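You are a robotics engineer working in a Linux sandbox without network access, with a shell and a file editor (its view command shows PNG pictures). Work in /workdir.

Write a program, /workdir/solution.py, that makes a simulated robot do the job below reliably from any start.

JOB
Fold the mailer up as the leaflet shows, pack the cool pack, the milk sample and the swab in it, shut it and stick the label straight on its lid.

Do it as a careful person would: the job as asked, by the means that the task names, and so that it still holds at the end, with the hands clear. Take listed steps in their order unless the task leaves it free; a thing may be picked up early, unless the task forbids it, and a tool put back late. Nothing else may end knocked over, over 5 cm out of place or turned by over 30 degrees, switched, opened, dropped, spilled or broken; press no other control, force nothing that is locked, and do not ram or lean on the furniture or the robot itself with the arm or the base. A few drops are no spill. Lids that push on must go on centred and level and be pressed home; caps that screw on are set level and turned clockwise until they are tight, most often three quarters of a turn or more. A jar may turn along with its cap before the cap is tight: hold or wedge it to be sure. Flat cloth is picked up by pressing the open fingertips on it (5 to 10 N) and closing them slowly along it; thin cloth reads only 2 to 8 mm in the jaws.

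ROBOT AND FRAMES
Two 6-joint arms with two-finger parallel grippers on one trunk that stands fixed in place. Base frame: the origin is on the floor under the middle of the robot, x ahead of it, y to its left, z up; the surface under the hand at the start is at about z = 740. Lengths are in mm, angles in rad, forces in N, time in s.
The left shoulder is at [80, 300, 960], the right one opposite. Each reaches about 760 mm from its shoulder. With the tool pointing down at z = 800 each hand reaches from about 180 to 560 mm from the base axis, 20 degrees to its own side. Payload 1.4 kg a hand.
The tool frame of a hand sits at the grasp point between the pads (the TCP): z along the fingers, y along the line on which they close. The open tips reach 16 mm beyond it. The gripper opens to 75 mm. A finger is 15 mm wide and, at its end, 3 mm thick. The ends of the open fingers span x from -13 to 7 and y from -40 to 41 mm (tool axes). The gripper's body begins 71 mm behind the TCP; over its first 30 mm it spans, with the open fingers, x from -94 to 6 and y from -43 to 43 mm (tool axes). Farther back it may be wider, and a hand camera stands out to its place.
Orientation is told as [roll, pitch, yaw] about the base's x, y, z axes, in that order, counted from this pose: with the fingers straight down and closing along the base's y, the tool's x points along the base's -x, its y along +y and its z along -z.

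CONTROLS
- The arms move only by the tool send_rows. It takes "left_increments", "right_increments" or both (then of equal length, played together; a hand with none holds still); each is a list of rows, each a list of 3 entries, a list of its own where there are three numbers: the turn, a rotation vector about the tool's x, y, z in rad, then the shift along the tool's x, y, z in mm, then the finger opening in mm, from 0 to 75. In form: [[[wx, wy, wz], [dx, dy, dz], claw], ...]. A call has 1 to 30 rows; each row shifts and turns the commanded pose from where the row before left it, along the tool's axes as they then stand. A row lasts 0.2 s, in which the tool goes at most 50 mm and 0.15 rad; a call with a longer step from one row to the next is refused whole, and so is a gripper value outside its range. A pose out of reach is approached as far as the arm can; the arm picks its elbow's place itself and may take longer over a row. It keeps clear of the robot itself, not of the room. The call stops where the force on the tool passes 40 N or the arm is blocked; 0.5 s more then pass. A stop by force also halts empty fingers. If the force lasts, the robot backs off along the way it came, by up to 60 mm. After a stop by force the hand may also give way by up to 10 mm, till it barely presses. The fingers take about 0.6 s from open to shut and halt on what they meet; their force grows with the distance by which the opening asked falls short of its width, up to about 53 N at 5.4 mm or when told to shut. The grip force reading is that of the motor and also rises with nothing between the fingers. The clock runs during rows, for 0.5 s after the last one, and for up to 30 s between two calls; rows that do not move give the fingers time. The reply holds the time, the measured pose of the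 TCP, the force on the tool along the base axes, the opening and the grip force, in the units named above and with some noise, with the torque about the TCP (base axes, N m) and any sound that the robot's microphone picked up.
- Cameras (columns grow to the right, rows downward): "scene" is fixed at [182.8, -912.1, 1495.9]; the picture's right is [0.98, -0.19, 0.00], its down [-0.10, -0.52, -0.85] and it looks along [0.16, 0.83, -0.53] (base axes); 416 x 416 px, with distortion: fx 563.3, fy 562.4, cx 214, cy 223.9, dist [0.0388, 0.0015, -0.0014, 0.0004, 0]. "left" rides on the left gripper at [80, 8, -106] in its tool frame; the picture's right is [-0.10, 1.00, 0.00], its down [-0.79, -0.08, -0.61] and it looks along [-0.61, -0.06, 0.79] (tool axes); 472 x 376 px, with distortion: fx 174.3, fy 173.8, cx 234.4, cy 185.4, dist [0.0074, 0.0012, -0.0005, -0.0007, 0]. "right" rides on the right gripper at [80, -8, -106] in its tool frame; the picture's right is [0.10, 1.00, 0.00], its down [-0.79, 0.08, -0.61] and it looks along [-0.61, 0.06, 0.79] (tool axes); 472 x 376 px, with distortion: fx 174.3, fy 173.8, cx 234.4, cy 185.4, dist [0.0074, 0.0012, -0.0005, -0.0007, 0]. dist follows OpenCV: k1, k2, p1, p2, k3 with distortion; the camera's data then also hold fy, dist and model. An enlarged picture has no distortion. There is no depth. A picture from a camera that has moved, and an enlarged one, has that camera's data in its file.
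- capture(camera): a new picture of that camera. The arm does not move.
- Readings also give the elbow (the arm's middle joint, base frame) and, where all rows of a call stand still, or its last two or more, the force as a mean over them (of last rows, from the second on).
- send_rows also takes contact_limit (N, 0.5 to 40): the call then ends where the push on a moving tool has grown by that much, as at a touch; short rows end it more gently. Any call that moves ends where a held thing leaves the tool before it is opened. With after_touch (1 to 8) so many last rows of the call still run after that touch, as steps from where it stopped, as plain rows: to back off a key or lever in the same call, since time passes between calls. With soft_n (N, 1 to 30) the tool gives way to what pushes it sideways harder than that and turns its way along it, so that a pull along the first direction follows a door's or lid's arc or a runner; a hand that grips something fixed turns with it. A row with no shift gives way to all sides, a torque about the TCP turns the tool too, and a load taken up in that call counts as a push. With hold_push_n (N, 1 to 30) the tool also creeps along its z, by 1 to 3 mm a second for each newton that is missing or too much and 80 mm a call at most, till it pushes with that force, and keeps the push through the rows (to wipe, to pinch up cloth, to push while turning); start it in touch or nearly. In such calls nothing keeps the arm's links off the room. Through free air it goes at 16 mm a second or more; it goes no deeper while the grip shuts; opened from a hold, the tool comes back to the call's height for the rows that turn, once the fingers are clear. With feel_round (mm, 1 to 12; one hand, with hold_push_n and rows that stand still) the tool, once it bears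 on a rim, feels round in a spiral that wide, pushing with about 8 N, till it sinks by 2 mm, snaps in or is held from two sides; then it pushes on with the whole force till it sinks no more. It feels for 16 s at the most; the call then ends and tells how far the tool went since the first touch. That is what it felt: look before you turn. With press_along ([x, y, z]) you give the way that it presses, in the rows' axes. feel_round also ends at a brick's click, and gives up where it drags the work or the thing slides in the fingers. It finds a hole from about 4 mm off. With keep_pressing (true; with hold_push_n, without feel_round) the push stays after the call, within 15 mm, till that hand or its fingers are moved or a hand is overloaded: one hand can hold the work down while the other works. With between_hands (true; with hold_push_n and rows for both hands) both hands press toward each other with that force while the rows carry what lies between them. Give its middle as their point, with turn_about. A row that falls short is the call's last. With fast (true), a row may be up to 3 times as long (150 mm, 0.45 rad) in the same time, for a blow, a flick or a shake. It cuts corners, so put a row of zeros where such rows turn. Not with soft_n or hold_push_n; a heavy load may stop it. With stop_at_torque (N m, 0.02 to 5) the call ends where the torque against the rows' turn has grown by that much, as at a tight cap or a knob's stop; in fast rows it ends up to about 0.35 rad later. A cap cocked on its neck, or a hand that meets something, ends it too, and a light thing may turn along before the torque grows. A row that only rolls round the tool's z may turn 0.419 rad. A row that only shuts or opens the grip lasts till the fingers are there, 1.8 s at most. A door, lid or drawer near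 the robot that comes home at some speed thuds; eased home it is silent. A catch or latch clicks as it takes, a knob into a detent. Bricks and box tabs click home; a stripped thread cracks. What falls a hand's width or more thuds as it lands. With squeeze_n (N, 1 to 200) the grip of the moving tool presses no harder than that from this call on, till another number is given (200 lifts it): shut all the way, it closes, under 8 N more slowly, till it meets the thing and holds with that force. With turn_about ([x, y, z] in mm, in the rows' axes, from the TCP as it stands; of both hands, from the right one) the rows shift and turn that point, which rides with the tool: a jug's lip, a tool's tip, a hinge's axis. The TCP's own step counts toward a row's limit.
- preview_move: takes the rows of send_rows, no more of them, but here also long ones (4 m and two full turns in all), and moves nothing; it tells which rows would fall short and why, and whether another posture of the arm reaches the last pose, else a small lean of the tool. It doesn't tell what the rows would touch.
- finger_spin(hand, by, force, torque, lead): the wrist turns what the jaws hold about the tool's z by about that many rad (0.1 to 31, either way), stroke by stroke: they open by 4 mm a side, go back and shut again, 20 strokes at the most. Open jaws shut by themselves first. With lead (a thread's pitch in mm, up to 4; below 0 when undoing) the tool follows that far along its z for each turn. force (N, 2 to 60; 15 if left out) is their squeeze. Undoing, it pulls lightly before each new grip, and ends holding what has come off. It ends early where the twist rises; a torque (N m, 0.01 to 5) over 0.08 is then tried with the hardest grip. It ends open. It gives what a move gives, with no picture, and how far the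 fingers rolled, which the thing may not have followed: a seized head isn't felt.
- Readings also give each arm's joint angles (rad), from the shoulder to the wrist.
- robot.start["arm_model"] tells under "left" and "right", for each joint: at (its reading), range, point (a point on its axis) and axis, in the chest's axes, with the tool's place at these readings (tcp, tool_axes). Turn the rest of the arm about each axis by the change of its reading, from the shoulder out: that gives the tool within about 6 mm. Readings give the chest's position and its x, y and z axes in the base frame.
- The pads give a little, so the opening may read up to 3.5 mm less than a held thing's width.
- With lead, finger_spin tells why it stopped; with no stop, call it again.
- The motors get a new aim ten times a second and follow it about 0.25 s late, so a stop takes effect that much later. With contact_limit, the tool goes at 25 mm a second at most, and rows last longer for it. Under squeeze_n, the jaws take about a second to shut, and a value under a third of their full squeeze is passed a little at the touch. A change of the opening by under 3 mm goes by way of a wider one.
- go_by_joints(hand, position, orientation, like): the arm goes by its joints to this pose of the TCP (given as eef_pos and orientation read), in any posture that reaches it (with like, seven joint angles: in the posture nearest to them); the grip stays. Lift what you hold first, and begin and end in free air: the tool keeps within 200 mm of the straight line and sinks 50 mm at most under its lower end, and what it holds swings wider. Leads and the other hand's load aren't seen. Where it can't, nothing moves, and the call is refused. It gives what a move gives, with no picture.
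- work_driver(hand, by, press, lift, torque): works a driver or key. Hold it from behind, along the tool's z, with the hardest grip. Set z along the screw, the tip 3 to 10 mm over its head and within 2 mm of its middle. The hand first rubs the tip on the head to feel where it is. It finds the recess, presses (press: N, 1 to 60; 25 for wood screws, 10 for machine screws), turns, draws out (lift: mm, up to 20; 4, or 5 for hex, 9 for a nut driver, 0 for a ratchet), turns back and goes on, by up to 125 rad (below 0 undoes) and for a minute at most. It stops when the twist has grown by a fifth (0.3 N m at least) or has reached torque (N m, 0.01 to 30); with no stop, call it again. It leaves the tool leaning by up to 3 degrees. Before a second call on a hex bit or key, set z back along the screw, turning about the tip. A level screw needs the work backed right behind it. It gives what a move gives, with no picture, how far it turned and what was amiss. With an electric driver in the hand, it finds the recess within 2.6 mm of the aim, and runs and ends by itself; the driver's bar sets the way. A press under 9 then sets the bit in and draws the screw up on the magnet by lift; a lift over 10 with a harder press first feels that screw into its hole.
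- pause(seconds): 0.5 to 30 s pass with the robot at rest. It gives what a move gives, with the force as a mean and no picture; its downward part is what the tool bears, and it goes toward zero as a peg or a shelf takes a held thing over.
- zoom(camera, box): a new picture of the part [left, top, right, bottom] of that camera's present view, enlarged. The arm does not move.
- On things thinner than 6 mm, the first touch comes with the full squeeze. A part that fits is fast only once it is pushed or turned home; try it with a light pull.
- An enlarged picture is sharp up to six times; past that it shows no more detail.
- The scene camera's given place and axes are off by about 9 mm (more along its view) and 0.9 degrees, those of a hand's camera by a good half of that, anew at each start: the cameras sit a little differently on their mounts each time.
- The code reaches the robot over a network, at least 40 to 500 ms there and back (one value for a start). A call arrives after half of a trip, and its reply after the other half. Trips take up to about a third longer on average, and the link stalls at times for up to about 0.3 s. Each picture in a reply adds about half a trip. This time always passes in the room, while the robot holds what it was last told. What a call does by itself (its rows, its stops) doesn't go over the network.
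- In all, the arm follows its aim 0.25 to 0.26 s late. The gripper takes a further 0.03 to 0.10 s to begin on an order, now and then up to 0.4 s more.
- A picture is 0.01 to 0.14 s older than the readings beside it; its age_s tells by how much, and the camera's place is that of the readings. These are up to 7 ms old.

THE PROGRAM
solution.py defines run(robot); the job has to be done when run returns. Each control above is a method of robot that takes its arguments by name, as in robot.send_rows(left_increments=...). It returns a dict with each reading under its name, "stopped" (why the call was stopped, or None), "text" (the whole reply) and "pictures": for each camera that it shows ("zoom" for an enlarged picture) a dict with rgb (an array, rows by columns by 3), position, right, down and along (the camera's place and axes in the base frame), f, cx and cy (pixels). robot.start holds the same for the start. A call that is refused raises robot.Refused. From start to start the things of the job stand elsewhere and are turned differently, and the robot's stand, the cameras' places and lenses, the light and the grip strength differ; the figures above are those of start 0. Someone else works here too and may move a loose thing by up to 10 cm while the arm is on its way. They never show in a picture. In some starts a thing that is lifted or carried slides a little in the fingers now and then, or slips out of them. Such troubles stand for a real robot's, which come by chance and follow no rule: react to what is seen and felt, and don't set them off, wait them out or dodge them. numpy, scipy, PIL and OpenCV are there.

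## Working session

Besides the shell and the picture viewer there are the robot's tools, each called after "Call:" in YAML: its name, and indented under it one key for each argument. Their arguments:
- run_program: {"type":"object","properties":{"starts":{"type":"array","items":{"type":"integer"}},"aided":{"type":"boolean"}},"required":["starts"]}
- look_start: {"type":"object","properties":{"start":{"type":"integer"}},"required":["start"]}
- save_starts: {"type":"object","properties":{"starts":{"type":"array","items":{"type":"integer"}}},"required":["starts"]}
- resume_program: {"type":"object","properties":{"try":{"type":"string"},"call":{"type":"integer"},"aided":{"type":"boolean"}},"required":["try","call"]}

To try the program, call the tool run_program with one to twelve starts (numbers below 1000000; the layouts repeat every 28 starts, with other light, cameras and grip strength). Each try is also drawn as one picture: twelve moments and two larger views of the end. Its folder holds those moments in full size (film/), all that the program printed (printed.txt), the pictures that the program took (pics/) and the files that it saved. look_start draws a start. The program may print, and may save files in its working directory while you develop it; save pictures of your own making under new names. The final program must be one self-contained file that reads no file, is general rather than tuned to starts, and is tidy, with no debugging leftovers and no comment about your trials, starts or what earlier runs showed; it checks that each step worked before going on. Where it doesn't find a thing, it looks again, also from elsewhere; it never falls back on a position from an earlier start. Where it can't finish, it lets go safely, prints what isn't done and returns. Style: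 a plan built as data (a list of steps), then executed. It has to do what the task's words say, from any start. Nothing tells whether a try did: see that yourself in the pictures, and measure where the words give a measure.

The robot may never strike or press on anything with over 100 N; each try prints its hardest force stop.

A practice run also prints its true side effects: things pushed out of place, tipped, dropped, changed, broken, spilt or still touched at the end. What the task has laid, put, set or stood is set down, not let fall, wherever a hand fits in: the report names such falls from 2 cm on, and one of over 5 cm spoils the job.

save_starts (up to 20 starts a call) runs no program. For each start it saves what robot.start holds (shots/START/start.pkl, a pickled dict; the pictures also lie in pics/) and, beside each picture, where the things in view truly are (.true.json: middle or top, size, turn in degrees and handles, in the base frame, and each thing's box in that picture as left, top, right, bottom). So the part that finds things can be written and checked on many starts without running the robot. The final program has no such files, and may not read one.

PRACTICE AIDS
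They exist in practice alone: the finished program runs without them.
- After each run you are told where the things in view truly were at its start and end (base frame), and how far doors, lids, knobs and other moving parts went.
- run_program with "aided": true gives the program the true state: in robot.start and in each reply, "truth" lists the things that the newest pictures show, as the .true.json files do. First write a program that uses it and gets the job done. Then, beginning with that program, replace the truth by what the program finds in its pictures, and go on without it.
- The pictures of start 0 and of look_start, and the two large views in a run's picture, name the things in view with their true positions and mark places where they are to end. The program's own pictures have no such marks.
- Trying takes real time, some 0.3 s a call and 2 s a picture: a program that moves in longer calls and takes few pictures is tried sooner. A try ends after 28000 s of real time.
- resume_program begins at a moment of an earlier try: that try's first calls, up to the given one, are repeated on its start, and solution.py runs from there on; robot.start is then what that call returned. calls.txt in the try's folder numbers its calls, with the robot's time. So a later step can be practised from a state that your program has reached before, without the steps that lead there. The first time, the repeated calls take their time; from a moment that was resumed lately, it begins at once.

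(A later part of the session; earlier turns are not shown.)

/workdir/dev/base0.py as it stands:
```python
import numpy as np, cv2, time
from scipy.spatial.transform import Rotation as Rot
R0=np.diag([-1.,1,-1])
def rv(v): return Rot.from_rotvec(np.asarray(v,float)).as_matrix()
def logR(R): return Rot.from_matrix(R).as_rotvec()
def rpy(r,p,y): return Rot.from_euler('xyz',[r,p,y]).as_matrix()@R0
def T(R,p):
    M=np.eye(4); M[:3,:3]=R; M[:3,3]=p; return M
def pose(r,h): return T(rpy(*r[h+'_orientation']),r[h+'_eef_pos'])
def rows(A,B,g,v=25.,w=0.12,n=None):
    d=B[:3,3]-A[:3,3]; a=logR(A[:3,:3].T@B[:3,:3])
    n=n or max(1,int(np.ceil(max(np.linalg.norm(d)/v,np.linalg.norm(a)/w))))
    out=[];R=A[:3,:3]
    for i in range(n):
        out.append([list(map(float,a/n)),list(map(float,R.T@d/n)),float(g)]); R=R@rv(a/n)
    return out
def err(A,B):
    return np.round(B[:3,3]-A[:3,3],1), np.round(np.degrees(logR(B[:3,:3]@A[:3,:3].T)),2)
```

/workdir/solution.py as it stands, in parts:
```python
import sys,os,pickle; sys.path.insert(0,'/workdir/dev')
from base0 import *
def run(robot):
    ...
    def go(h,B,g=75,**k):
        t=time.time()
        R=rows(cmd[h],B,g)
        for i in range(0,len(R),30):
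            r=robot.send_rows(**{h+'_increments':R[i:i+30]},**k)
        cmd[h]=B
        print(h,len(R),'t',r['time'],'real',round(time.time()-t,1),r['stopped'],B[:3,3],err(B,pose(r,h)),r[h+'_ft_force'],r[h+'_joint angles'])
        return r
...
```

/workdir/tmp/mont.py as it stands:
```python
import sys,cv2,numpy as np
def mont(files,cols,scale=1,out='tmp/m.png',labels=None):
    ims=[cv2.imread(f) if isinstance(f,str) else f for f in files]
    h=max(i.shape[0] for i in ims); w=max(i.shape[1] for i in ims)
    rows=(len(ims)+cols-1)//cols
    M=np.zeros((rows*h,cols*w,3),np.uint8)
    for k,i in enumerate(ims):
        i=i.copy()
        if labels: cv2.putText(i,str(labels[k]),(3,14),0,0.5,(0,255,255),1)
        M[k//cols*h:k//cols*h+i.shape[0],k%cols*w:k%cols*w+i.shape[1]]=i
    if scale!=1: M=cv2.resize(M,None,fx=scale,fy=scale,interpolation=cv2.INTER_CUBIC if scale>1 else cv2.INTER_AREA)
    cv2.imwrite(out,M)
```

View /workdir/tmp/m1.png

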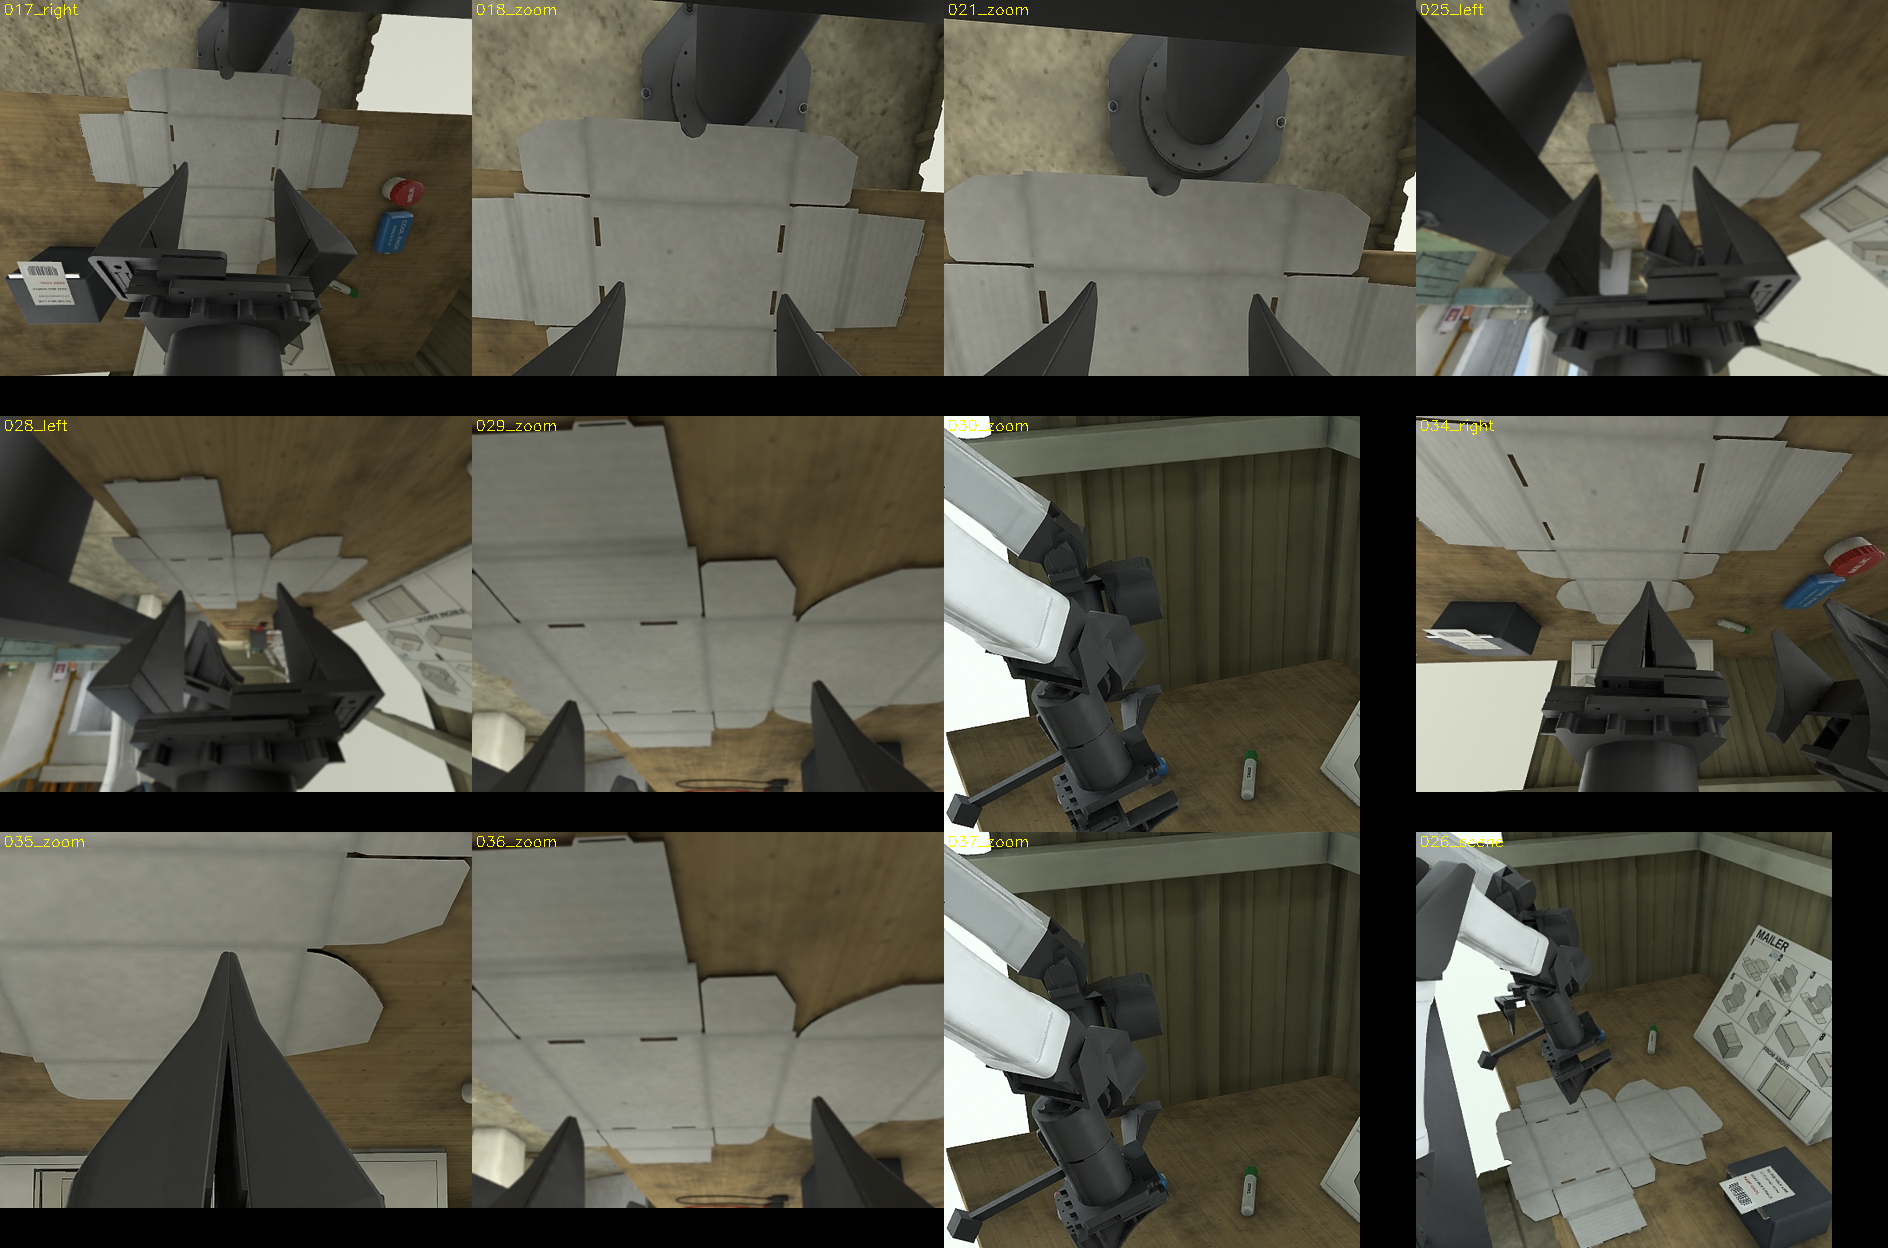

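```bash
cd /workdir; cat >> dev/base0.py <<'E'

def fk(model,q):
    M=T(np.array(model['tool_axes']).T,np.array(model['tcp'])+[0,0,960.])
    for i in range(6,-1,-1):
        a=np.array(model['axis'][i]); 
        if not a.any(): continue
        R=rv(a/np.linalg.norm(a)*(q[i]-model['at'][i])); p=np.array(model['point'][i])+[0,0,960.]
        M=T(R,p-R@p)@M
    return M
E
python3 - <<'E'
import sys,pickle; sys.path.insert(0,'/workdir/dev')
from base0 import *
np.set_printoptions(precision=2,suppress=True)
for s in [0,1,5]:
  d=pickle.load(open(f'/workdir/shots/{s}/start.pkl','rb'))
  for h in ['left','right']:
    m=d['arm_model'][h]
    q=[0,0,0,np.pi/2,np.pi/2,np.pi/2,0]
    P=[]
    M=np.eye(4)
    for i in range(7):
        a=np.array(m['axis'][i]); p=np.array(m['point'][i])
        P.append(((M@np.r_[p,1])[:3],M[:3,:3]@a))
        if a.any():
            R=rv(a/np.linalg.norm(a)*(q[i]-m['at'][i])); M=M@T(R,p-R@p)
    print(h,[(list(np.round(p,1)),list(np.round(a,2))) for p,a in P].__repr__().replace('np.float64','').replace('(','').replace(')',''),fk(m,q)[:3].round(3).tolist())
E
```

```text
left [[60.0, 300.0, -40.9], [0.0, 0.0, -1.0], [80.0, 300.0, 0.0], [0.0, 1.0, 0.0], [80.0, 300.0, 0.0], [0.0, 0.0, 0.0], [80.0, 300.0, 264.0], [0.0, 1.0, -0.0], [325.0, 300.0, 324.0], [0.0, 1.0, -0.0], [364.5, 300.0, 250.0], [1.0, -0.0, 0.0], [325.0, 300.0, 214.7], [-0.0, -0.0, 1.0]] [[-1.0, -0.0, 0.0, 280.966], [-0.0, 1.0, 0.0, 300.052], [-0.0, 0.0, -1.0, 1043.679]]
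right [[60.0, -300.0, -40.9], [0.0, 0.0, 1.0], [80.0, -300.0, 0.0], [0.0, 1.0, 0.0], [80.0, -300.0, -0.0], [0.0, 0.0, 0.0], [80.0, -300.0, 264.0], [0.0, 1.0, 0.0], [325.0, -300.0, 324.0], [0.0, 1.0, 0.0], [364.5, -300.1, 250.0], [-1.0, 0.0, -0.0], [325.0, -300.0, 214.7], [0.0, -0.0, -1.0]] [[-1.0, 0.0, 0.0, 281.006], [0.0, 1.0, -0.0, -300.071], [-0.0, -0.0, -1.0, 1043.729]]
left [[60.0, 300.0, -40.9], [0.0, 0.0, -1.0], [80.0, 299.9, -0.0], [-0.0, 1.0, 0.0], [80.0, 299.9, -0.0], [0.0, 0.0, 0.0], [80.0, 299.9, 264.0], [-0.0, 1.0, -0.0], [325.0, 300.0, 324.0], [-0.0, 1.0, 0.0], [364.5, 300.0, 250.0], [1.0, 0.0, 0.0], [325.0, 300.1, 214.7], [-0.0, 0.0, 1.0]] [[-1.0, -0.0, 0.0, 280.981], [-0.0, 1.0, -0.0, 300.041], [0.0, -0.0, -1.0, 1043.695]]
right [[60.0, -300.0, -40.9], [0.0, 0.0, 1.0], [80.0, -300.0, 0.0], [-0.0, 1.0, 0.0], [80.0, -300.0, 0.0], [0.0, 0.0, 0.0], [80.0, -300.0, 264.0], [-0.0, 1.0, -0.0], [325.0, -299.9, 324.1], [-0.0, 1.0, 0.0], [364.5, -300.0, 250.0], [-1.0, -0.0, -0.0], [325.0, -300.0, 214.8], [0.0, -0.0, -1.0]] [[-1.0, 0.0, 0.0, 281.023], [0.0, 1.0, -0.0, -300.028], [-0.0, -0.0, -1.0, 1043.725]]
left [[60.0, 300.0, -40.9], [0.0, 0.0, -1.0], [80.0, 300.0, 0.0], [0.0, 1.0, 0.0], [80.0, 300.0, 0.0], [0.0, 0.0, 0.0], [80.0, 300.0, 264.0], [0.0, 1.0, 0.0], [324.9, 300.0, 324.1], [0.0, 1.0, 0.0], [364.4, 300.0, 250.0], [1.0, -0.0, 0.0], [325.0, 300.0, 214.8], [-0.0, -0.0, 1.0]] [[-1.0, 0.0, 0.0, 280.999], [0.0, 1.0, 0.0, 300.051], [-0.0, 0.0, -1.0, 1043.687]]
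right [[60.0, -300.0, -40.9], [0.0, 0.0, 1.0], [80.0, -300.0, 0.0], [-0.0, 1.0, 0.0], [80.0, -300.0, 0.0], [0.0, 0.0, 0.0], [80.0, -300.0, 264.0], [-0.0, 1.0, 0.0], [324.9, -299.9, 324.0], [-0.0, 1.0, 0.0], [364.5, -300.0, 250.0], [-1.0, -0.0, -0.0], [325.0, -300.0, 214.7], [0.0, 0.0, -1.0]] [[-1.0, -0.0, 0.0, 281.007], [-0.0, 1.0, 0.0, -299.954], [-0.0, 0.0, -1.0, 1043.752]]
```

```bash
cd /workdir; cat >> dev/base0.py <<'E'

SIDE={'left':1.,'right':-1.}
FORE=np.hypot(245,60); FA=np.arctan2(60,245)
QLO=np.array([-2.583,-1.536,0.035,-1.536,0.035,-2.059]); QHI=np.array([3.019,2.059,3.054,1.536,3.107,2.059])
def ik(h,M):
    """six joint angles (as read), and the least margin to a limit"""
    s=SIDE[h]; x,z=M[:3,0],M[:3,2]
    W=M[:3,3]-166.3*z-44*x
    az=np.arctan2(W[1]-300*s,W[0]-60); er=np.array([np.cos(az),np.sin(az),0]); et=np.array([-er[1],er[0],0])
    side=np.arcsin(np.clip(z@et,-1,1)); pitch=np.arctan2(z@er,z[2])%(2*np.pi)
    d=np.array([np.sin(pitch),np.cos(pitch)])
    P=np.array([np.hypot(W[0]-60,W[1]-300*s)-20,W[2]-960])-74*d
    L=np.linalg.norm(P); c=(L*L-264**2-FORE**2)/(2*264*FORE)
    if abs(c)>1: return None,-(abs(c)-1)-0.2
    e=np.arccos(c); q2=np.arctan2(P[0],P[1])-np.arctan2(FORE*np.sin(e),264+FORE*np.cos(e))
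    q4=e+FA; q5=pitch-q2-q4
    x0=np.cos(pitch)*er-np.sin(pitch)*np.array([0,0,1.]); y0=np.cross(z,x0)
    roll=np.arctan2(x@y0,x@x0)
    q=np.array([-s*az,q2,q4,q5,np.pi/2+s*side,-s*roll])
    return q,min((q-QLO).min(),(QHI-q).min(),e-0.05)
E
python3 - <<'E'
import sys,pickle; sys.path.insert(0,'/workdir/dev')
from base0 import *
np.set_printoptions(precision=3,suppress=True)
L=pickle.load(open('/workdir/runs/005_start15/log.pkl','rb'))
for r in [L[0],L[3],L[8],L[-1]]:
  for h in ['left','right']:
    print(h,ik(h,pose(r,h)),r[h+'_joint angles'])
print(L[2]['text']); print(len(L[2]['truth']),[t['name'] for t in L[2]['truth']])
for r in L: print([t['name'].replace('mailer ','') for t in r['truth']])
# reach map, tool down, camera towards own shoulder
for z in [760,850,920]:
  print('z',z)
  for x in range(600,100,-50):
    print(x,' '.join('%5.2f'%ik('left',T(rpy(0,0,np.arctan2(y-300,x-60)),[x,y,z]))[1] for y in range(400,-250,-50)))
E
```

```text
Traceback (most recent call last):
  File "<stdin>", line 7, in <module>
  File "/workdir/dev/base0.py", line 9, in pose
    def pose(r,h): return T(rpy(*r[h+'_orientation']),r[h+'_eef_pos'])
                                 ~^^^^^^^^^^^^^^^^^^
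KeyError: 'left_orientation'
```

```bash
cd /workdir; python3 - <<'E'
import sys,pickle; sys.path.insert(0,'/workdir/dev')
from base0 import *
np.set_printoptions(precision=3,suppress=True)
L=pickle.load(open('/workdir/runs/005_start15/log.pkl','rb'))
print(L[0].keys(),L[0]['text'],L[2].keys(),L[2]['text'])
for s in [0,1]:
  r=pickle.load(open(f'/workdir/shots/{s}/start.pkl','rb'))
  for h in ['left','right']:
    print(h,ik(h,pose(r,h)),r[h+'_joint angles'])
print(ik('left',T(rpy(0,0,-1.57)@rv([0,-0.6,0]),[400,120,860])),[0.346, 0.379, 0.0, 1.885, 0.651, 1.014, -1.15])
print(ik('right',T(rpy(0,-.277,0),[343,-60,856])),[0.702, 0.401, 0.0, 1.833, 0.695, 1.737, 0.682])
for r in L: print([t['name'].replace('mailer ','') for t in r['truth']])
# reach map, tool down, camera towards own shoulder
for z in [760,850,920]:
  print('z',z)
  for x in range(600,100,-50):
    print(x,' '.join('%5.2f'%ik('left',T(rpy(0,0,np.arctan2(y-300,x-60)),[x,y,z]))[1] for y in range(400,-250,-50)))
E
```

```text
dict_keys(['stopped', 'text', 'taken', 'truth', 'pictures']) taken dict_keys(['stopped', 'text', '1.76 times; it has an f, cx and cy of its own', 'truth', 'pictures']) 1.76 times; it has an f, cx and cy of its own
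left (array([-0.009,  0.07 ,  1.85 ,  1.222,  1.578, -0.013]), np.float64(0.31416701732412133)) [-0.009, 0.068, 0.0, 1.852, 1.222, 1.578, -0.012]
right (array([0.838, 0.441, 1.277, 1.419, 1.566, 0.837]), np.float64(0.11707797742842185)) [0.838, 0.442, 0.0, 1.276, 1.419, 1.567, 0.836]
left (array([-0.596,  0.09 ,  1.552,  1.497,  1.581, -0.594]), np.float64(0.03871802576102534)) [-0.597, 0.089, 0.0, 1.553, 1.496, 1.581, -0.595]
right (array([0.726, 0.211, 1.562, 1.364, 1.572, 0.726]), np.float64(0.1722394220744934)) [0.728, 0.213, 0.0, 1.56, 1.365, 1.573, 0.728]
(array([ 0.346,  0.381,  1.886,  0.647,  1.011, -1.158]), np.float64(0.8890199072105791)) [0.346, 0.379, 0.0, 1.885, 0.651, 1.014, -1.15]
(array([0.709, 0.4  , 1.831, 0.698, 1.75 , 0.69 ]), np.float64(0.8379587479028241)) [0.702, 0.401, 0.0, 1.833, 0.695, 1.737, 0.682]
['mailer', 'cool pack', 'inside', 'milk sample', 'swab', 'label', 'front wall', 'back wall', 'left outer wall', 'right outer wall', 'left front ear', 'left back ear', 'right front ear', 'left wall top', 'right back ear', 'right wall top']
['mailer', 'cool pack', 'inside', 'milk sample', 'swab', 'label', 'front wall', 'back wall', 'left outer wall', 'right outer wall', 'left front ear', 'right front ear', 'left back ear', 'left wall top', 'right back ear', 'right wall top']
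['mailer', 'cool pack', 'inside', 'milk sample', 'swab', 'label', 'front wall', 'back wall', 'left outer wall', 'right outer wall', 'left front ear', 'right front ear', 'left back ear', 'left wall top', 'right back ear', 'right wall top']
['mailer', 'cool pack', 'inside', 'milk sample', 'swab', 'label', 'front wall', 'left front ear', 'right front ear', 'left outer wall', 'right outer wall', 'back wall', 'left wall top', 'right wall top', 'left back ear', 'right back ear']
['mailer', 'cool pack', 'inside', 'milk sample', 'swab', 'label', 'front wall', 'left front ear', 'right front ear', 'left outer wall', 'right outer wall', 'back wall', 'left wall top', 'right wall top', 'left back ear', 'right back ear']
['mailer', 'cool pack', 'inside', 'milk sample', 'swab', 'label', 'left outer wall', 'back wall', 'front wall', 'left inner wall', 'left wall top', 'left back ear', 'left front ear', 'right outer wall', 'right back ear', 'lid']
['mailer', 'cool pack', 'inside', 'milk sample', 'swab', 'label', 'left outer wall', 'back wall', 'front wall', 'left inner wall', 'left wall top', 'left back ear', 'left front ear', 'right outer wall', 'right back ear', 'lid']
['mailer', 'cool pack', 'inside', 'milk sample', 'swab', 'label', 'left inner wall', 'left outer wall', 'left wall top', 'back wall', 'front wall', 'left back ear', 'left front ear', 'right outer wall', 'left lid wing', 'right back ear']
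['mailer', 'cool pack', 'inside', 'milk sample', 'swab', 'label', 'left inner wall', 'left outer wall', 'left wall top', 'back wall', 'front wall', 'left back ear', 'left front ear', 'right outer wall', 'left lid wing', 'right back ear']
['mailer', 'cool pack', 'inside', 'milk sample', 'swab', 'label', 'left inner wall', 'left outer wall', 'left wall top', 'back wall', 'front wall', 'left back ear', 'left front ear', 'right outer wall', 'left lid wing', 'right back ear']
['mailer', 'cool pack', 'inside', 'milk sample', 'swab', 'label', 'left inner wall', 'left outer wall', 'left wall top', 'back wall', 'front wall', 'left back ear', 'left front ear', 'right outer wall', 'left lid wing', 'right back ear']
['mailer', 'cool pack', 'inside', 'milk sample', 'swab', 'label', 'left inner wall', 'left outer wall', 'left wall top', 'back wall', 'front wall', 'left back ear', 'left front ear', 'right outer wall', 'left lid wing', 'right back ear']
['mailer', 'cool pack', 'inside', 'milk sample', 'swab', 'label', 'left inner wall', 'left outer wall', 'left wall top', 'back wall', 'front wall', 'left back ear', 'left front ear', 'right outer wall', 'left lid wing', 'right back ear']
['mailer', 'cool pack', 'inside', 'milk sample', 'swab', 'label', 'left inner wall', 'left outer wall', 'left wall top', 'back wall', 'front wall', 'left back ear', 'left front ear', 'right outer wall', 'left lid wing', 'right back ear']
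z 760
600 -0.68 -0.62 -0.60 -0.62 -0.68 -0.78 -0.91 -1.09 -1.30 -1.56 -1.85 -2.18 -2.55
550 -0.27 -0.21  0.05 -0.21 -0.27 -0.37 -0.51 -0.69 -0.90 -1.16 -1.45 -1.78 -2.15
500  0.52  0.56  0.58  0.56  0.52  0.45  0.29 -0.32 -0.54 -0.79 -1.08 -1.42 -1.79
450  0.72  0.75  0.76  0.75  0.72  0.66  0.58  0.46 -0.21 -0.47 -0.76 -1.09 -1.46
400  0.86  0.89  0.90  0.89  0.86  0.81  0.74  0.65  0.51  0.15 -0.47 -0.81 -1.18
350  0.98  1.01  0.99  1.01  0.98  0.93  0.87  0.78  0.67  0.51 -0.23 -0.56 -0.93
300  0.85  0.78  0.76  0.78  0.85  0.96  0.97  0.88  0.78  0.64  0.44 -0.35 -0.72
250  0.65  0.57  0.54  0.57  0.65  0.77  0.92  0.96  0.86  0.73  0.56  0.13 -0.56
200  0.47  0.37  0.34  0.37  0.47  0.61  0.78  0.98  0.92  0.80  0.64  0.41 -0.43
150  0.32  0.19  0.14  0.19  0.32  0.48  0.67  0.88  0.97  0.84  0.69  0.48 -0.34
z 850
600 -0.79 -0.73 -0.71 -0.73 -0.79 -0.89 -1.03 -1.20 -1.42 -1.67 -1.96 -2.29 -2.66
550 -0.39 -0.33 -0.31 -0.33 -0.39 -0.49 -0.62 -0.80 -1.02 -1.27 -1.56 -1.89 -2.26
500  0.25  0.29  0.31  0.29  0.25  0.15 -0.26 -0.44 -0.65 -0.91 -1.20 -1.53 -1.90
450  0.45  0.48  0.49  0.48  0.45  0.40  0.32  0.16 -0.33 -0.58 -0.88 -1.21 -1.58
400  0.58  0.60  0.61  0.60  0.58  0.54  0.47  0.38  0.23 -0.29 -0.59 -0.92 -1.29
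350  0.67  0.68  0.69  0.68  0.67  0.63  0.58  0.51  0.40  0.23 -0.34 -0.68 -1.05
300  0.73  0.74  0.74  0.74  0.73  0.70  0.66  0.59  0.50  0.37  0.13 -0.47 -0.84
250  0.76  0.71  0.68  0.71  0.76  0.74  0.71  0.65  0.57  0.46  0.29 -0.30 -0.67
200  0.62  0.54  0.51  0.54  0.62  0.74  0.74  0.70  0.62  0.52  0.38  0.08 -0.54
150  0.49  0.39  0.35  0.39  0.49  0.63  0.76  0.72  0.66  0.56  0.43  0.20 -0.45
z 920
600 -0.97 -0.91 -0.89 -0.91 -0.97 -1.06 -1.20 -1.38 -1.59 -1.85 -2.14 -2.47 -2.84
550 -0.56 -0.50 -0.48 -0.50 -0.56 -0.66 -0.80 -0.97 -1.19 -1.44 -1.74 -2.07 -2.44
500 -0.15 -0.02  0.01 -0.02 -0.15 -0.29 -0.43 -0.61 -0.83 -1.08 -1.37 -1.71 -2.08
450  0.20  0.23  0.24  0.23  0.20  0.14  0.02 -0.28 -0.50 -0.76 -1.05 -1.38 -1.75
400  0.33  0.35  0.35  0.35  0.33  0.29  0.22  0.12 -0.21 -0.47 -0.76 -1.10 -1.47
350  0.41  0.42  0.42  0.42  0.41  0.38  0.33  0.26  0.14 -0.22 -0.52 -0.85 -1.22
300  0.45  0.46  0.46  0.46  0.45  0.43  0.40  0.34  0.25  0.11 -0.31 -0.64 -1.01
250  0.46  0.46  0.45  0.46  0.46  0.46  0.44  0.40  0.33  0.21 -0.02 -0.47 -0.85
200  0.44  0.42  0.41  0.42  0.44  0.46  0.46  0.43  0.37  0.27  0.11 -0.34 -0.72
150  0.40  0.34  0.31  0.34  0.40  0.44  0.46  0.45  0.40  0.31  0.17 -0.25 -0.63
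```

```bash
cd /workdir; cat > solution.py <<'E'
import sys,os,pickle; sys.path.insert(0,'/workdir/dev')
from base0 import *
def run(robot):
    r=robot.start; cmd={h:pose(r,h) for h in('left','right')}
    log=[]; last=[r]
    sc=r['pictures']['scene']
    def go(h,B,g=75,**k):
        if ik(h,B)[1]<0.02: print('unreach',ik(h,B)); return
        R=rows(cmd[h],B,g,40,.14)
        for i in range(0,len(R),30):
            r=robot.send_rows(**{h+'_increments':R[i:i+30]},**k)
        cmd[h]=B; last[0]=r
        print(h,r['stopped'],B[:3,3],err(B,pose(r,h)))
        return r
    def pic(c,box=None):
        r=robot.capture(camera=c) if box is None else robot.zoom(camera=c,box=box)
        log.append((r,last[0]))
    def zs(P,w):
        d=np.array(P)-sc['position']; z=d@sc['along']
        u=sc['cx']+sc['f']*(d@sc['right'])/z; v=sc['cy']+sc['f']*(d@sc['down'])/z; k=w/2*sc['f']/z
        pic('scene',[int(max(0,u-k)),int(max(0,v-k)),int(min(415,u+k)),int(min(415,v+k))])
    m=[t for t in r['truth'] if t['name']=='mailer'][0]
    if abs(m['yaw']+54)<2:
        go('right',T(rpy(0,0,0),[250,-400,960]))
        a=np.radians(m['yaw']+90); c=np.array(m['centre']); U=np.array([np.cos(a),np.sin(a),0]); V=np.array([-U[1],U[0],0])
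        zs(c+80*U,520)
        for u,v in [(-20,110),(-20,-110),(180,60),(180,-60)]: zs(c+u*U+v*V,290)
        zs([512,-341,800],220)
    else:
        P=np.array([360,-250,860.])
        los=P+[0,0,50]-sc['position']; los/=np.linalg.norm(los)
        up=np.array([0,0,1.])-los*los[2]; up/=np.linalg.norm(up); rt=np.cross(los,up)
        for ang,g in [(0,0),(0,75),(-1.57,75),(-1.57,0),(-0.8,0),(1.57,0),(1.57,75)]:
            z=-up; y=los*np.cos(ang)+rt*np.sin(ang); x=np.cross(y,z)
            B=T(np.array([x,y,z]).T,P)
            if go('right',B,g) is None: continue
            last[0]=robot.send_rows(right_increments=[[[0,0,0],[0,0,0],g]]*3)
            zs(P+50*up,230)
        zs([536,-360,800],220)
    pickle.dump(log,open('log.pkl','wb'))
E
```

```text
(no output)
```

Call:
run_program:
  starts: [14,15]
  aided: true

```text
start 14: the program ran to its end; ended at 5 s after 7 calls; force stops 0; side effects: none; picture: runs/006_start14/film.png
truly, at the start (base frame, mm): mailer middle [424.0, 53.0, 741.0], turned -54.0 degrees; cool pack middle [416.0, 331.0, 750.0], turned -82.0 degrees; mailer inside top [428.0, 55.0, 743.0], turned -54.0 degrees; milk sample middle [309.0, 314.0, 757.0], turned 7.0 degrees; swab middle [561.0, 375.0, 748.0], turned -41.0 degrees; label middle [512.0, -341.0, 815.0], turned -101.0 degrees; mailer front wall middle [353.0, 0.0, 741.0], turned to 0.0 degrees (shut 90.0, open 0.0); mailer left front ear middle [286.0, 92.0, 741.0], turned to -0.0 degrees (shut 90.0, open 0.0); mailer right front ear middle [421.0, -91.0, 741.0], turned to -0.0 degrees (shut 90.0, open 0.0); mailer left outer wall middle [352.0, 150.0, 741.0], turned to -0.0 degrees (shut 90.0, open 0.0); mailer right outer wall middle [497.0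, -45.0, 741.0], turned to -0.0 degrees (shut 90.0, open 0.0); mailer left wall top middle [332.0, 178.0, 741.0], turned to 0.0 degrees (shut 90.0, open 0.0); mailer right wall top middle [517.0, -72.0, 741.0], turned to 0.0 degrees (shut 90.0, open 0.0); mailer left inner wall middle [312.0, 204.0, 741.0], turned to 0.0 degrees (shut 90.0, open 0.0); mailer right inner wall middle [537.0, -99.0, 741.0], turned to 0.0 degrees (shut 90.0, open 0.0); mailer back wall middle [497.0, 106.0, 741.0], turned to -0.0 degrees (shut 90.0, open 0.0)
truly, at the end (base frame, mm): mailer middle [424.0, 53.0, 741.0], turned -54.0 degrees; cool pack middle [416.0, 331.0, 750.0], turned -82.0 degrees; mailer inside top [428.0, 55.0, 743.0], turned -54.0 degrees; milk sample middle [309.0, 314.0, 757.0], turned 7.0 degrees; swab middle [561.0, 375.0, 748.0], turned -41.0 degrees; label middle [512.0, -341.0, 815.0], turned -101.0 degrees; black lead middle [388.0, -480.0, 743.0]; red lead middle [388.0, -590.0, 743.0]; black plug middle [507.0, -446.0, 746.0], turned -90.0 degrees; black plug middle [507.0, -514.0, 746.0], turned -90.0 degrees; label feeder middle [549.0, -348.0, 777.0], turned -101.0 degrees; red plug middle [507.0, -556.0, 746.0], turned -90.0 degrees; mailer left inner wall middle [312.0, 204.0, 741.0], turned to 0.0 degrees (shut 90.0, open 0.0); red plug middle [507.0, -624.0, 746.0], turned -90.0 degrees; mailer left wall top middle [332.0, 178.0, 741.0], turned to 0.0 degrees (shut 90.0, open 0.0); mailer right front ear middle [421.0, -91.0, 741.0], turned to -0.0 degrees (shut 90.0, open 0.0)
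truly, parts that move: mailer front wall turns from 90 (shut) to 0 (open) degrees: 0 at the start, 0 to 0 on the way, 0 at the end; mailer left front ear turns from 90 (shut) to 0 (open) degrees: -0 at the start, -0 to -0 on the way, -0 at the end; mailer right front ear turns from 90 (shut) to 0 (open) degrees: -0 at the start, -0 to -0 on the way, -0 at the end; mailer left outer wall turns from 90 (shut) to 0 (open) degrees: -0 at the start, -0 to -0 on the way, -0 at the end; mailer right outer wall turns from 90 (shut) to 0 (open) degrees: -0 at the start, -0 to -0 on the way, -0 at the end; mailer left wall top turns from 90 (shut) to 0 (open) degrees: 0 at the start, 0 to 0 on the way, 0 at the end; mailer right wall top turns from 90 (shut) to 0 (open) degrees: 0 at the start, 0 to 0 on the way, 0 at the end; mailer left inner wall turns from 90 (shut) to 0 (open) degrees: 0 at the start, 0 to 0 on the way, 0 at the end
right None [ 250. -400.  960.] (array([ 1. , -2.2, -0.5]), array([-0.11, -0.29, -0.  ]))

start 15: the program ran to its end; ended at 22 s after 16 calls; force stops 0; side effects: none; picture: runs/006_start15/film.png
truly, at the start (base frame, mm): mailer middle [333.0, -86.0, 741.0], turned -90.0 degrees; cool pack middle [481.0, 257.0, 750.0], turned 6.0 degrees; mailer inside top [337.0, -86.0, 743.0], turned -90.0 degrees; milk sample middle [385.0, 231.0, 757.0], turned -167.0 degrees; swab middle [626.0, 180.0, 748.0], turned 62.0 degrees; label middle [536.0, -360.0, 815.0], turned -91.0 degrees; mailer front wall middle [244.0, -86.0, 741.0], turned to -0.0 degrees (shut 90.0, open 0.0); mailer back wall middle [423.0, -86.0, 741.0], turned to -0.0 degrees (shut 90.0, open 0.0); mailer right outer wall middle [333.0, -207.0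, 741.0], turned to -0.0 degrees (shut 90.0, open 0.0); mailer right front ear middle [245.0, -199.0, 741.0], turned to -0.0 degrees (shut 90.0, open 0.0); mailer left outer wall middle [333.0, 36.0, 741.0], turned to -0.0 degrees (shut 90.0, open 0.0); mailer left front ear middle [245.0, 28.0, 741.0], turned to -0.0 degrees (shut 90.0, open 0.0); mailer right wall top middle [333.0, -241.0, 741.0], turned to 0.0 degrees (shut 90.0, open 0.0); mailer right back ear middle [421.0, -199.0, 741.0], turned to 0.0 degrees (shut 90.0, open 0.0); mailer left inner wall middle [333.0, 103.0, 741.0], turned to 0.0 degrees (shut 90.0, open 0.0); mailer left back ear middle [421.0, 28.0, 741.0], turned to 0.0 degrees (shut 90.0, open 0.0)
truly, at the end (base frame, mm): mailer middle [333.0, -86.0, 741.0], turned -90.0 degrees; cool pack middle [481.0, 257.0, 750.0], turned 6.0 degrees; mailer inside top [337.0, -86.0, 743.0], turned -90.0 degrees; milk sample middle [385.0, 231.0, 757.0], turned -167.0 degrees; swab middle [626.0, 180.0, 748.0], turned 62.0 degrees; label middle [536.0, -360.0, 815.0], turned -91.0 degrees; mailer right wall top middle [333.0, -241.0, 741.0], turned to 0.0 degrees (shut 90.0, open 0.0); mailer right inner wall middle [333.0, -274.0, 741.0], turned to 0.0 degrees (shut 90.0, open 0.0); mailer right outer wall middle [333.0, -207.0, 741.0], turned to -0.0 degrees (shut 90.0, open 0.0); mailer right back ear middle [421.0, -199.0, 741.0], turned to 0.0 degrees (shut 90.0, open 0.0); mailer right front ear middle [245.0, -199.0, 741.0], turned to -0.0 degrees (shut 90.0, open 0.0); mailer right lid wing middle [512.0, -188.0, 741.0], turned to 0.0 degrees (shut 90.0, open 0.0); mailer back wall middle [423.0, -86.0, 741.0], turned to -0.0 degrees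 (shut 90.0, open 0.0); mailer front wall middle [244.0, -86.0, 741.0], turned to -0.0 degrees (shut 90.0, open 0.0); mailer lid middle [511.0, -85.0, 741.0], turned to -0.0 degrees (shut 90.0, open 0.0); label feeder middle [574.0, -360.0, 777.0], turned -91.0 degrees
truly, parts that move: mailer front wall turns from 90 (shut) to 0 (open) degrees: -0 at the start, -0 to -0 on the way, -0 at the end; mailer back wall turns from 90 (shut) to 0 (open) degrees: -0 at the start, -0 to -0 on the way, -0 at the end; mailer right outer wall turns from 90 (shut) to 0 (open) degrees: -0 at the start, -0 to -0 on the way, -0 at the end; mailer right front ear turns from 90 (shut) to 0 (open) degrees: -0 at the start, -0 to -0 on the way, -0 at the end; mailer left outer wall turns from 90 (shut) to 0 (open) degrees: -0 at the start, -0 to -0 on the way, -0 at the end; mailer left front ear turns from 90 (shut) to 0 (open) degrees: -0 at the start, -0 to -0 on the way, -0 at the end; mailer right wall top turns from 90 (shut) to 0 (open) degrees: 0 at the start, 0 to 0 on the way, 0 at the end; mailer right back ear turns from 90 (shut) to 0 (open) degrees: 0 at the start, 0 to 0 on the way, 0 at the end
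right None [ 360. -250.  860.] (array([-2. ,  1.3,  1.1]), array([0.28, 0.02, 0.18]))
right None [ 360. -250.  860.] (array([-1.3,  0.7,  0.5]), array([0.27, 0.14, 0.12]))
right None [ 360. -250.  860.] (array([-0.7, -0.6,  0.4]), array([-0.07, -0.08, -0.18]))
right None [ 360. -250.  860.] (array([-0.2,  0.4,  0.4]), array([ 0.09, -0.  , -0.18]))
right None [ 360. -250.  860.] (array([ 0.2,  0.5, -0.5]), array([0.06, 0.11, 0.11]))
unreach (array([0.35314208, 0.54165849, 1.70776101, 1.4062156 , 2.08673154,
       2.42271378]), np.float64(-0.36371378295234846))
unreach (array([0.35314208, 0.54165849, 1.70776101, 1.4062156 , 2.08673154,
       2.42271378]), np.float64(-0.36371378295234846))
```

```bash
cd /workdir; ls runs; python3 -c "
import sys,glob; sys.path.insert(0,'tmp')
from mont import *
f=sorted(glob.glob('runs/006*/pics/*zoom.png'))+sorted(glob.glob('runs/007*/pics/*zoom.png'))
mont(f,4,1,'tmp/m1.png',[x[5:8]+x[-13:] for x in f])
"
```

```text
002_start1
004_start5
005_start15
006_start14
006_start15
```

View /workdir/tmp/m1.png

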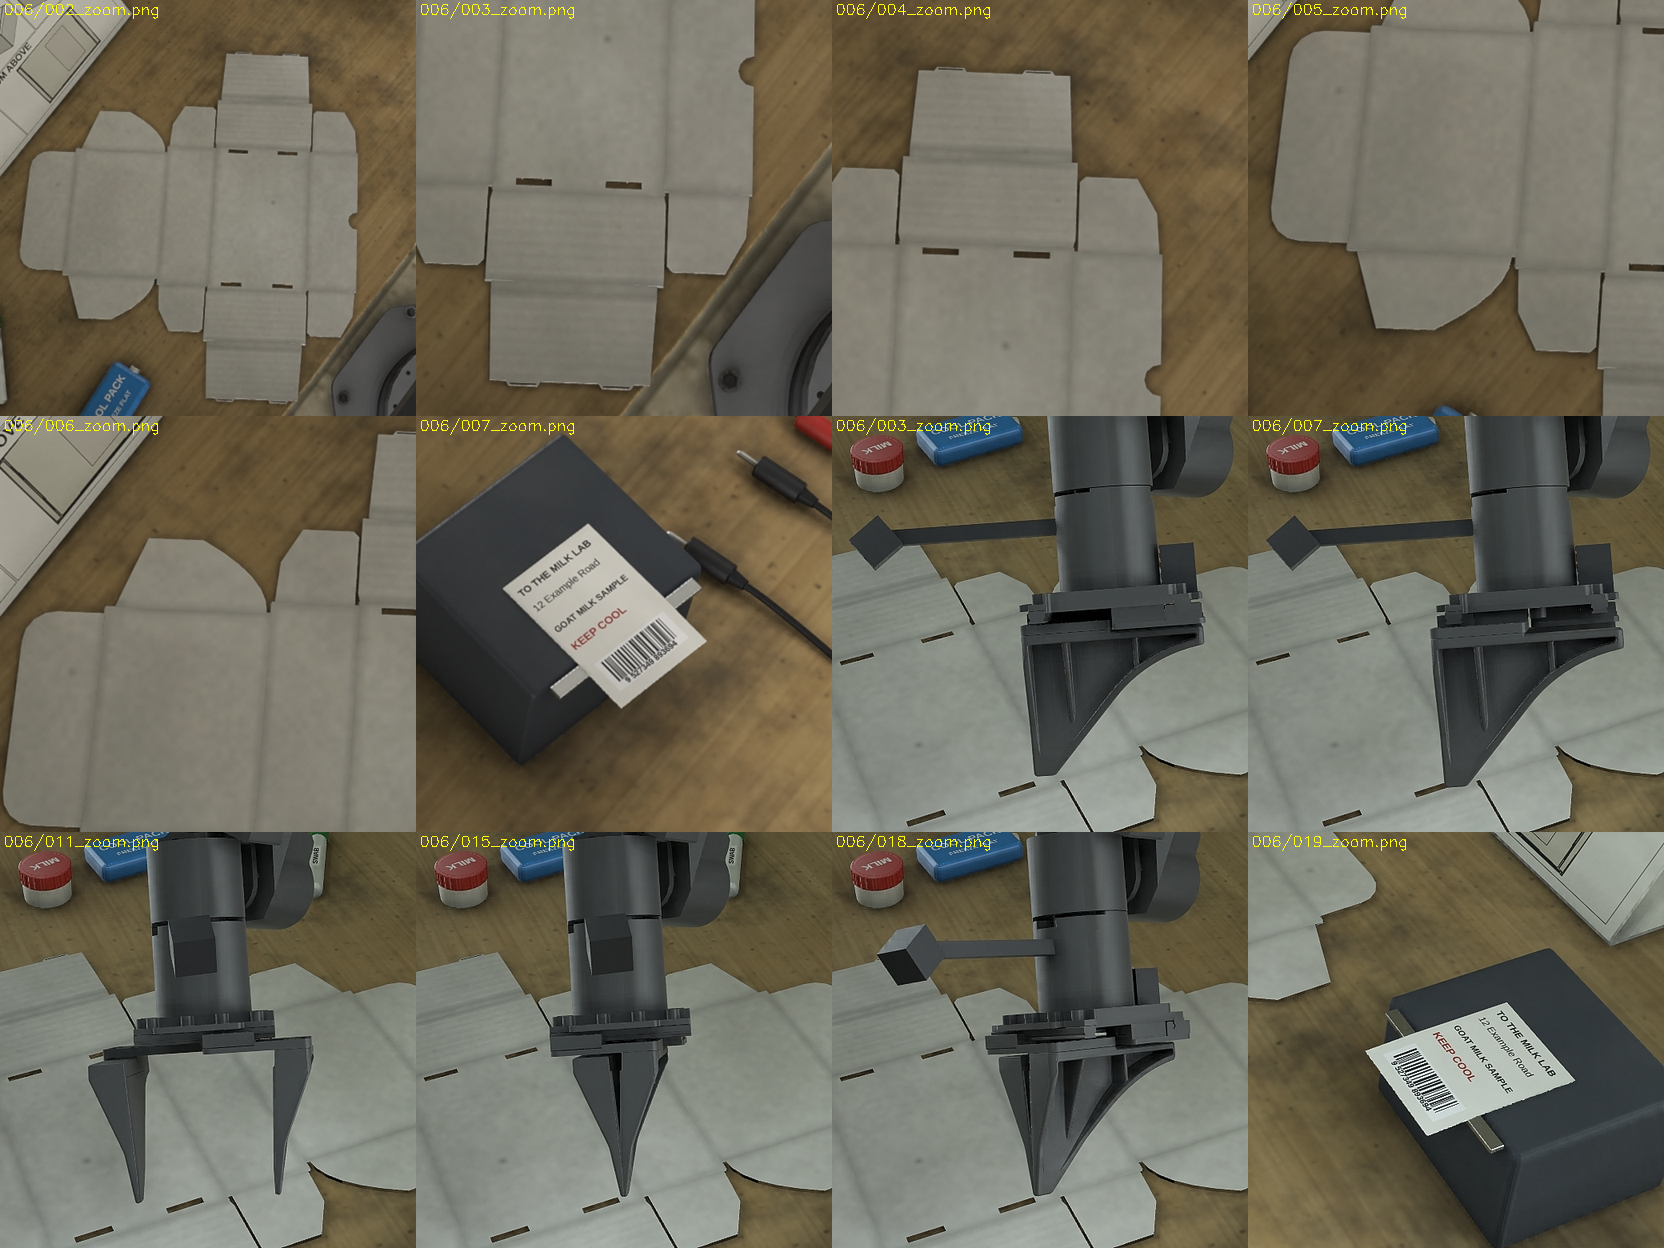

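```bash
cd /workdir; cat > tmp/a.py <<'E'
import sys,pickle; sys.path.insert(0,'/workdir/dev')
from base0 import *
def proj(p,P):
    d=P-p['position']; z=d@p['along']
    return p['cx']+p['f']*(d@p['right'])/z, p['cy']+p['f']*(d@p['down'])/z
def rect(p,O,A,B,ar,br,s):
    a=np.arange(ar[0],ar[1],1/s); b=np.arange(br[0],br[1],1/s)
    P=O+a[None,:,None]*A+b[:,None,None]*B
    u,v=proj(p,P)
    return cv2.remap(p['rgb'][:,:,::-1].copy(),u.astype('f4'),v.astype('f4'),cv2.INTER_CUBIC)
def grid(im,ar,br,s,st=10):
    o=im.copy()
    for a in range(int(np.ceil(ar[0]/st))*st,ar[1],st):
        x=int((a-ar[0])*s); cv2.line(o,(x,0),(x,o.shape[0]),(0,255,255) if a%50==0 else (255,128,0),1)
    for b in range(int(np.ceil(br[0]/st))*st,br[1],st):
        y=int((b-br[0])*s); cv2.line(o,(0,y),(o.shape[1],y),(0,255,255) if b%50==0 else (255,128,0),1)
    o=cv2.addWeighted(im,.75,o,.25,0)
    for a in range(int(np.ceil(ar[0]/50))*50,ar[1],50): cv2.putText(o,str(a),(int((a-ar[0])*s),12),0,.45,(0,0,255),1)
    for b in range(int(np.ceil(br[0]/50))*50,br[1],50): cv2.putText(o,str(b),(0,int((b-br[0])*s)),0,.45,(0,0,255),1)
    return o
if __name__=='__main__':
    L=pickle.load(open('runs/006_start14/log.pkl','rb'))
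    a=np.radians(36.); c=np.array([424.,53,742.7]); U=np.array([np.cos(a),np.sin(a),0]); V=np.array([-U[1],U[0],0])
    ims=[rect(L[i][0]['pictures']['zoom'],c,U,V,(-140,310),(-240,240),3) for i in range(5)]
    out=ims[0].copy()
    for i in ims[1:]:
        m=cv2.erode((i.sum(2)>0).astype('u1'),np.ones((9,9)))>0; out[m]=i[m]
    cv2.imwrite('tmp/blank.png',out)
    cv2.imwrite('tmp/m1.png',grid(out,(-140,310),(-240,240),3))
    L=pickle.load(open('runs/006_start15/log.pkl','rb'))
    o=[]
    for i,ax in [(0,0),(2,1),(3,1)]:
        M=pose(L[i][1],'right')
        im=rect(L[i][0]['pictures']['zoom'],M[:3,3],M[:3,ax],M[:3,2],(-120,120) if ax==0 else (-70,70),(-170,40),3.5)
        im=(255*(im/255.)**0.6).astype('u1')
        o.append(grid(im,(-120,120) if ax==0 else (-70,70),(-170,40),3.5))
    cv2.imwrite('tmp/m2.png',np.hstack(o))
E
python3 tmp/a.py
```

```text
(no output)
```

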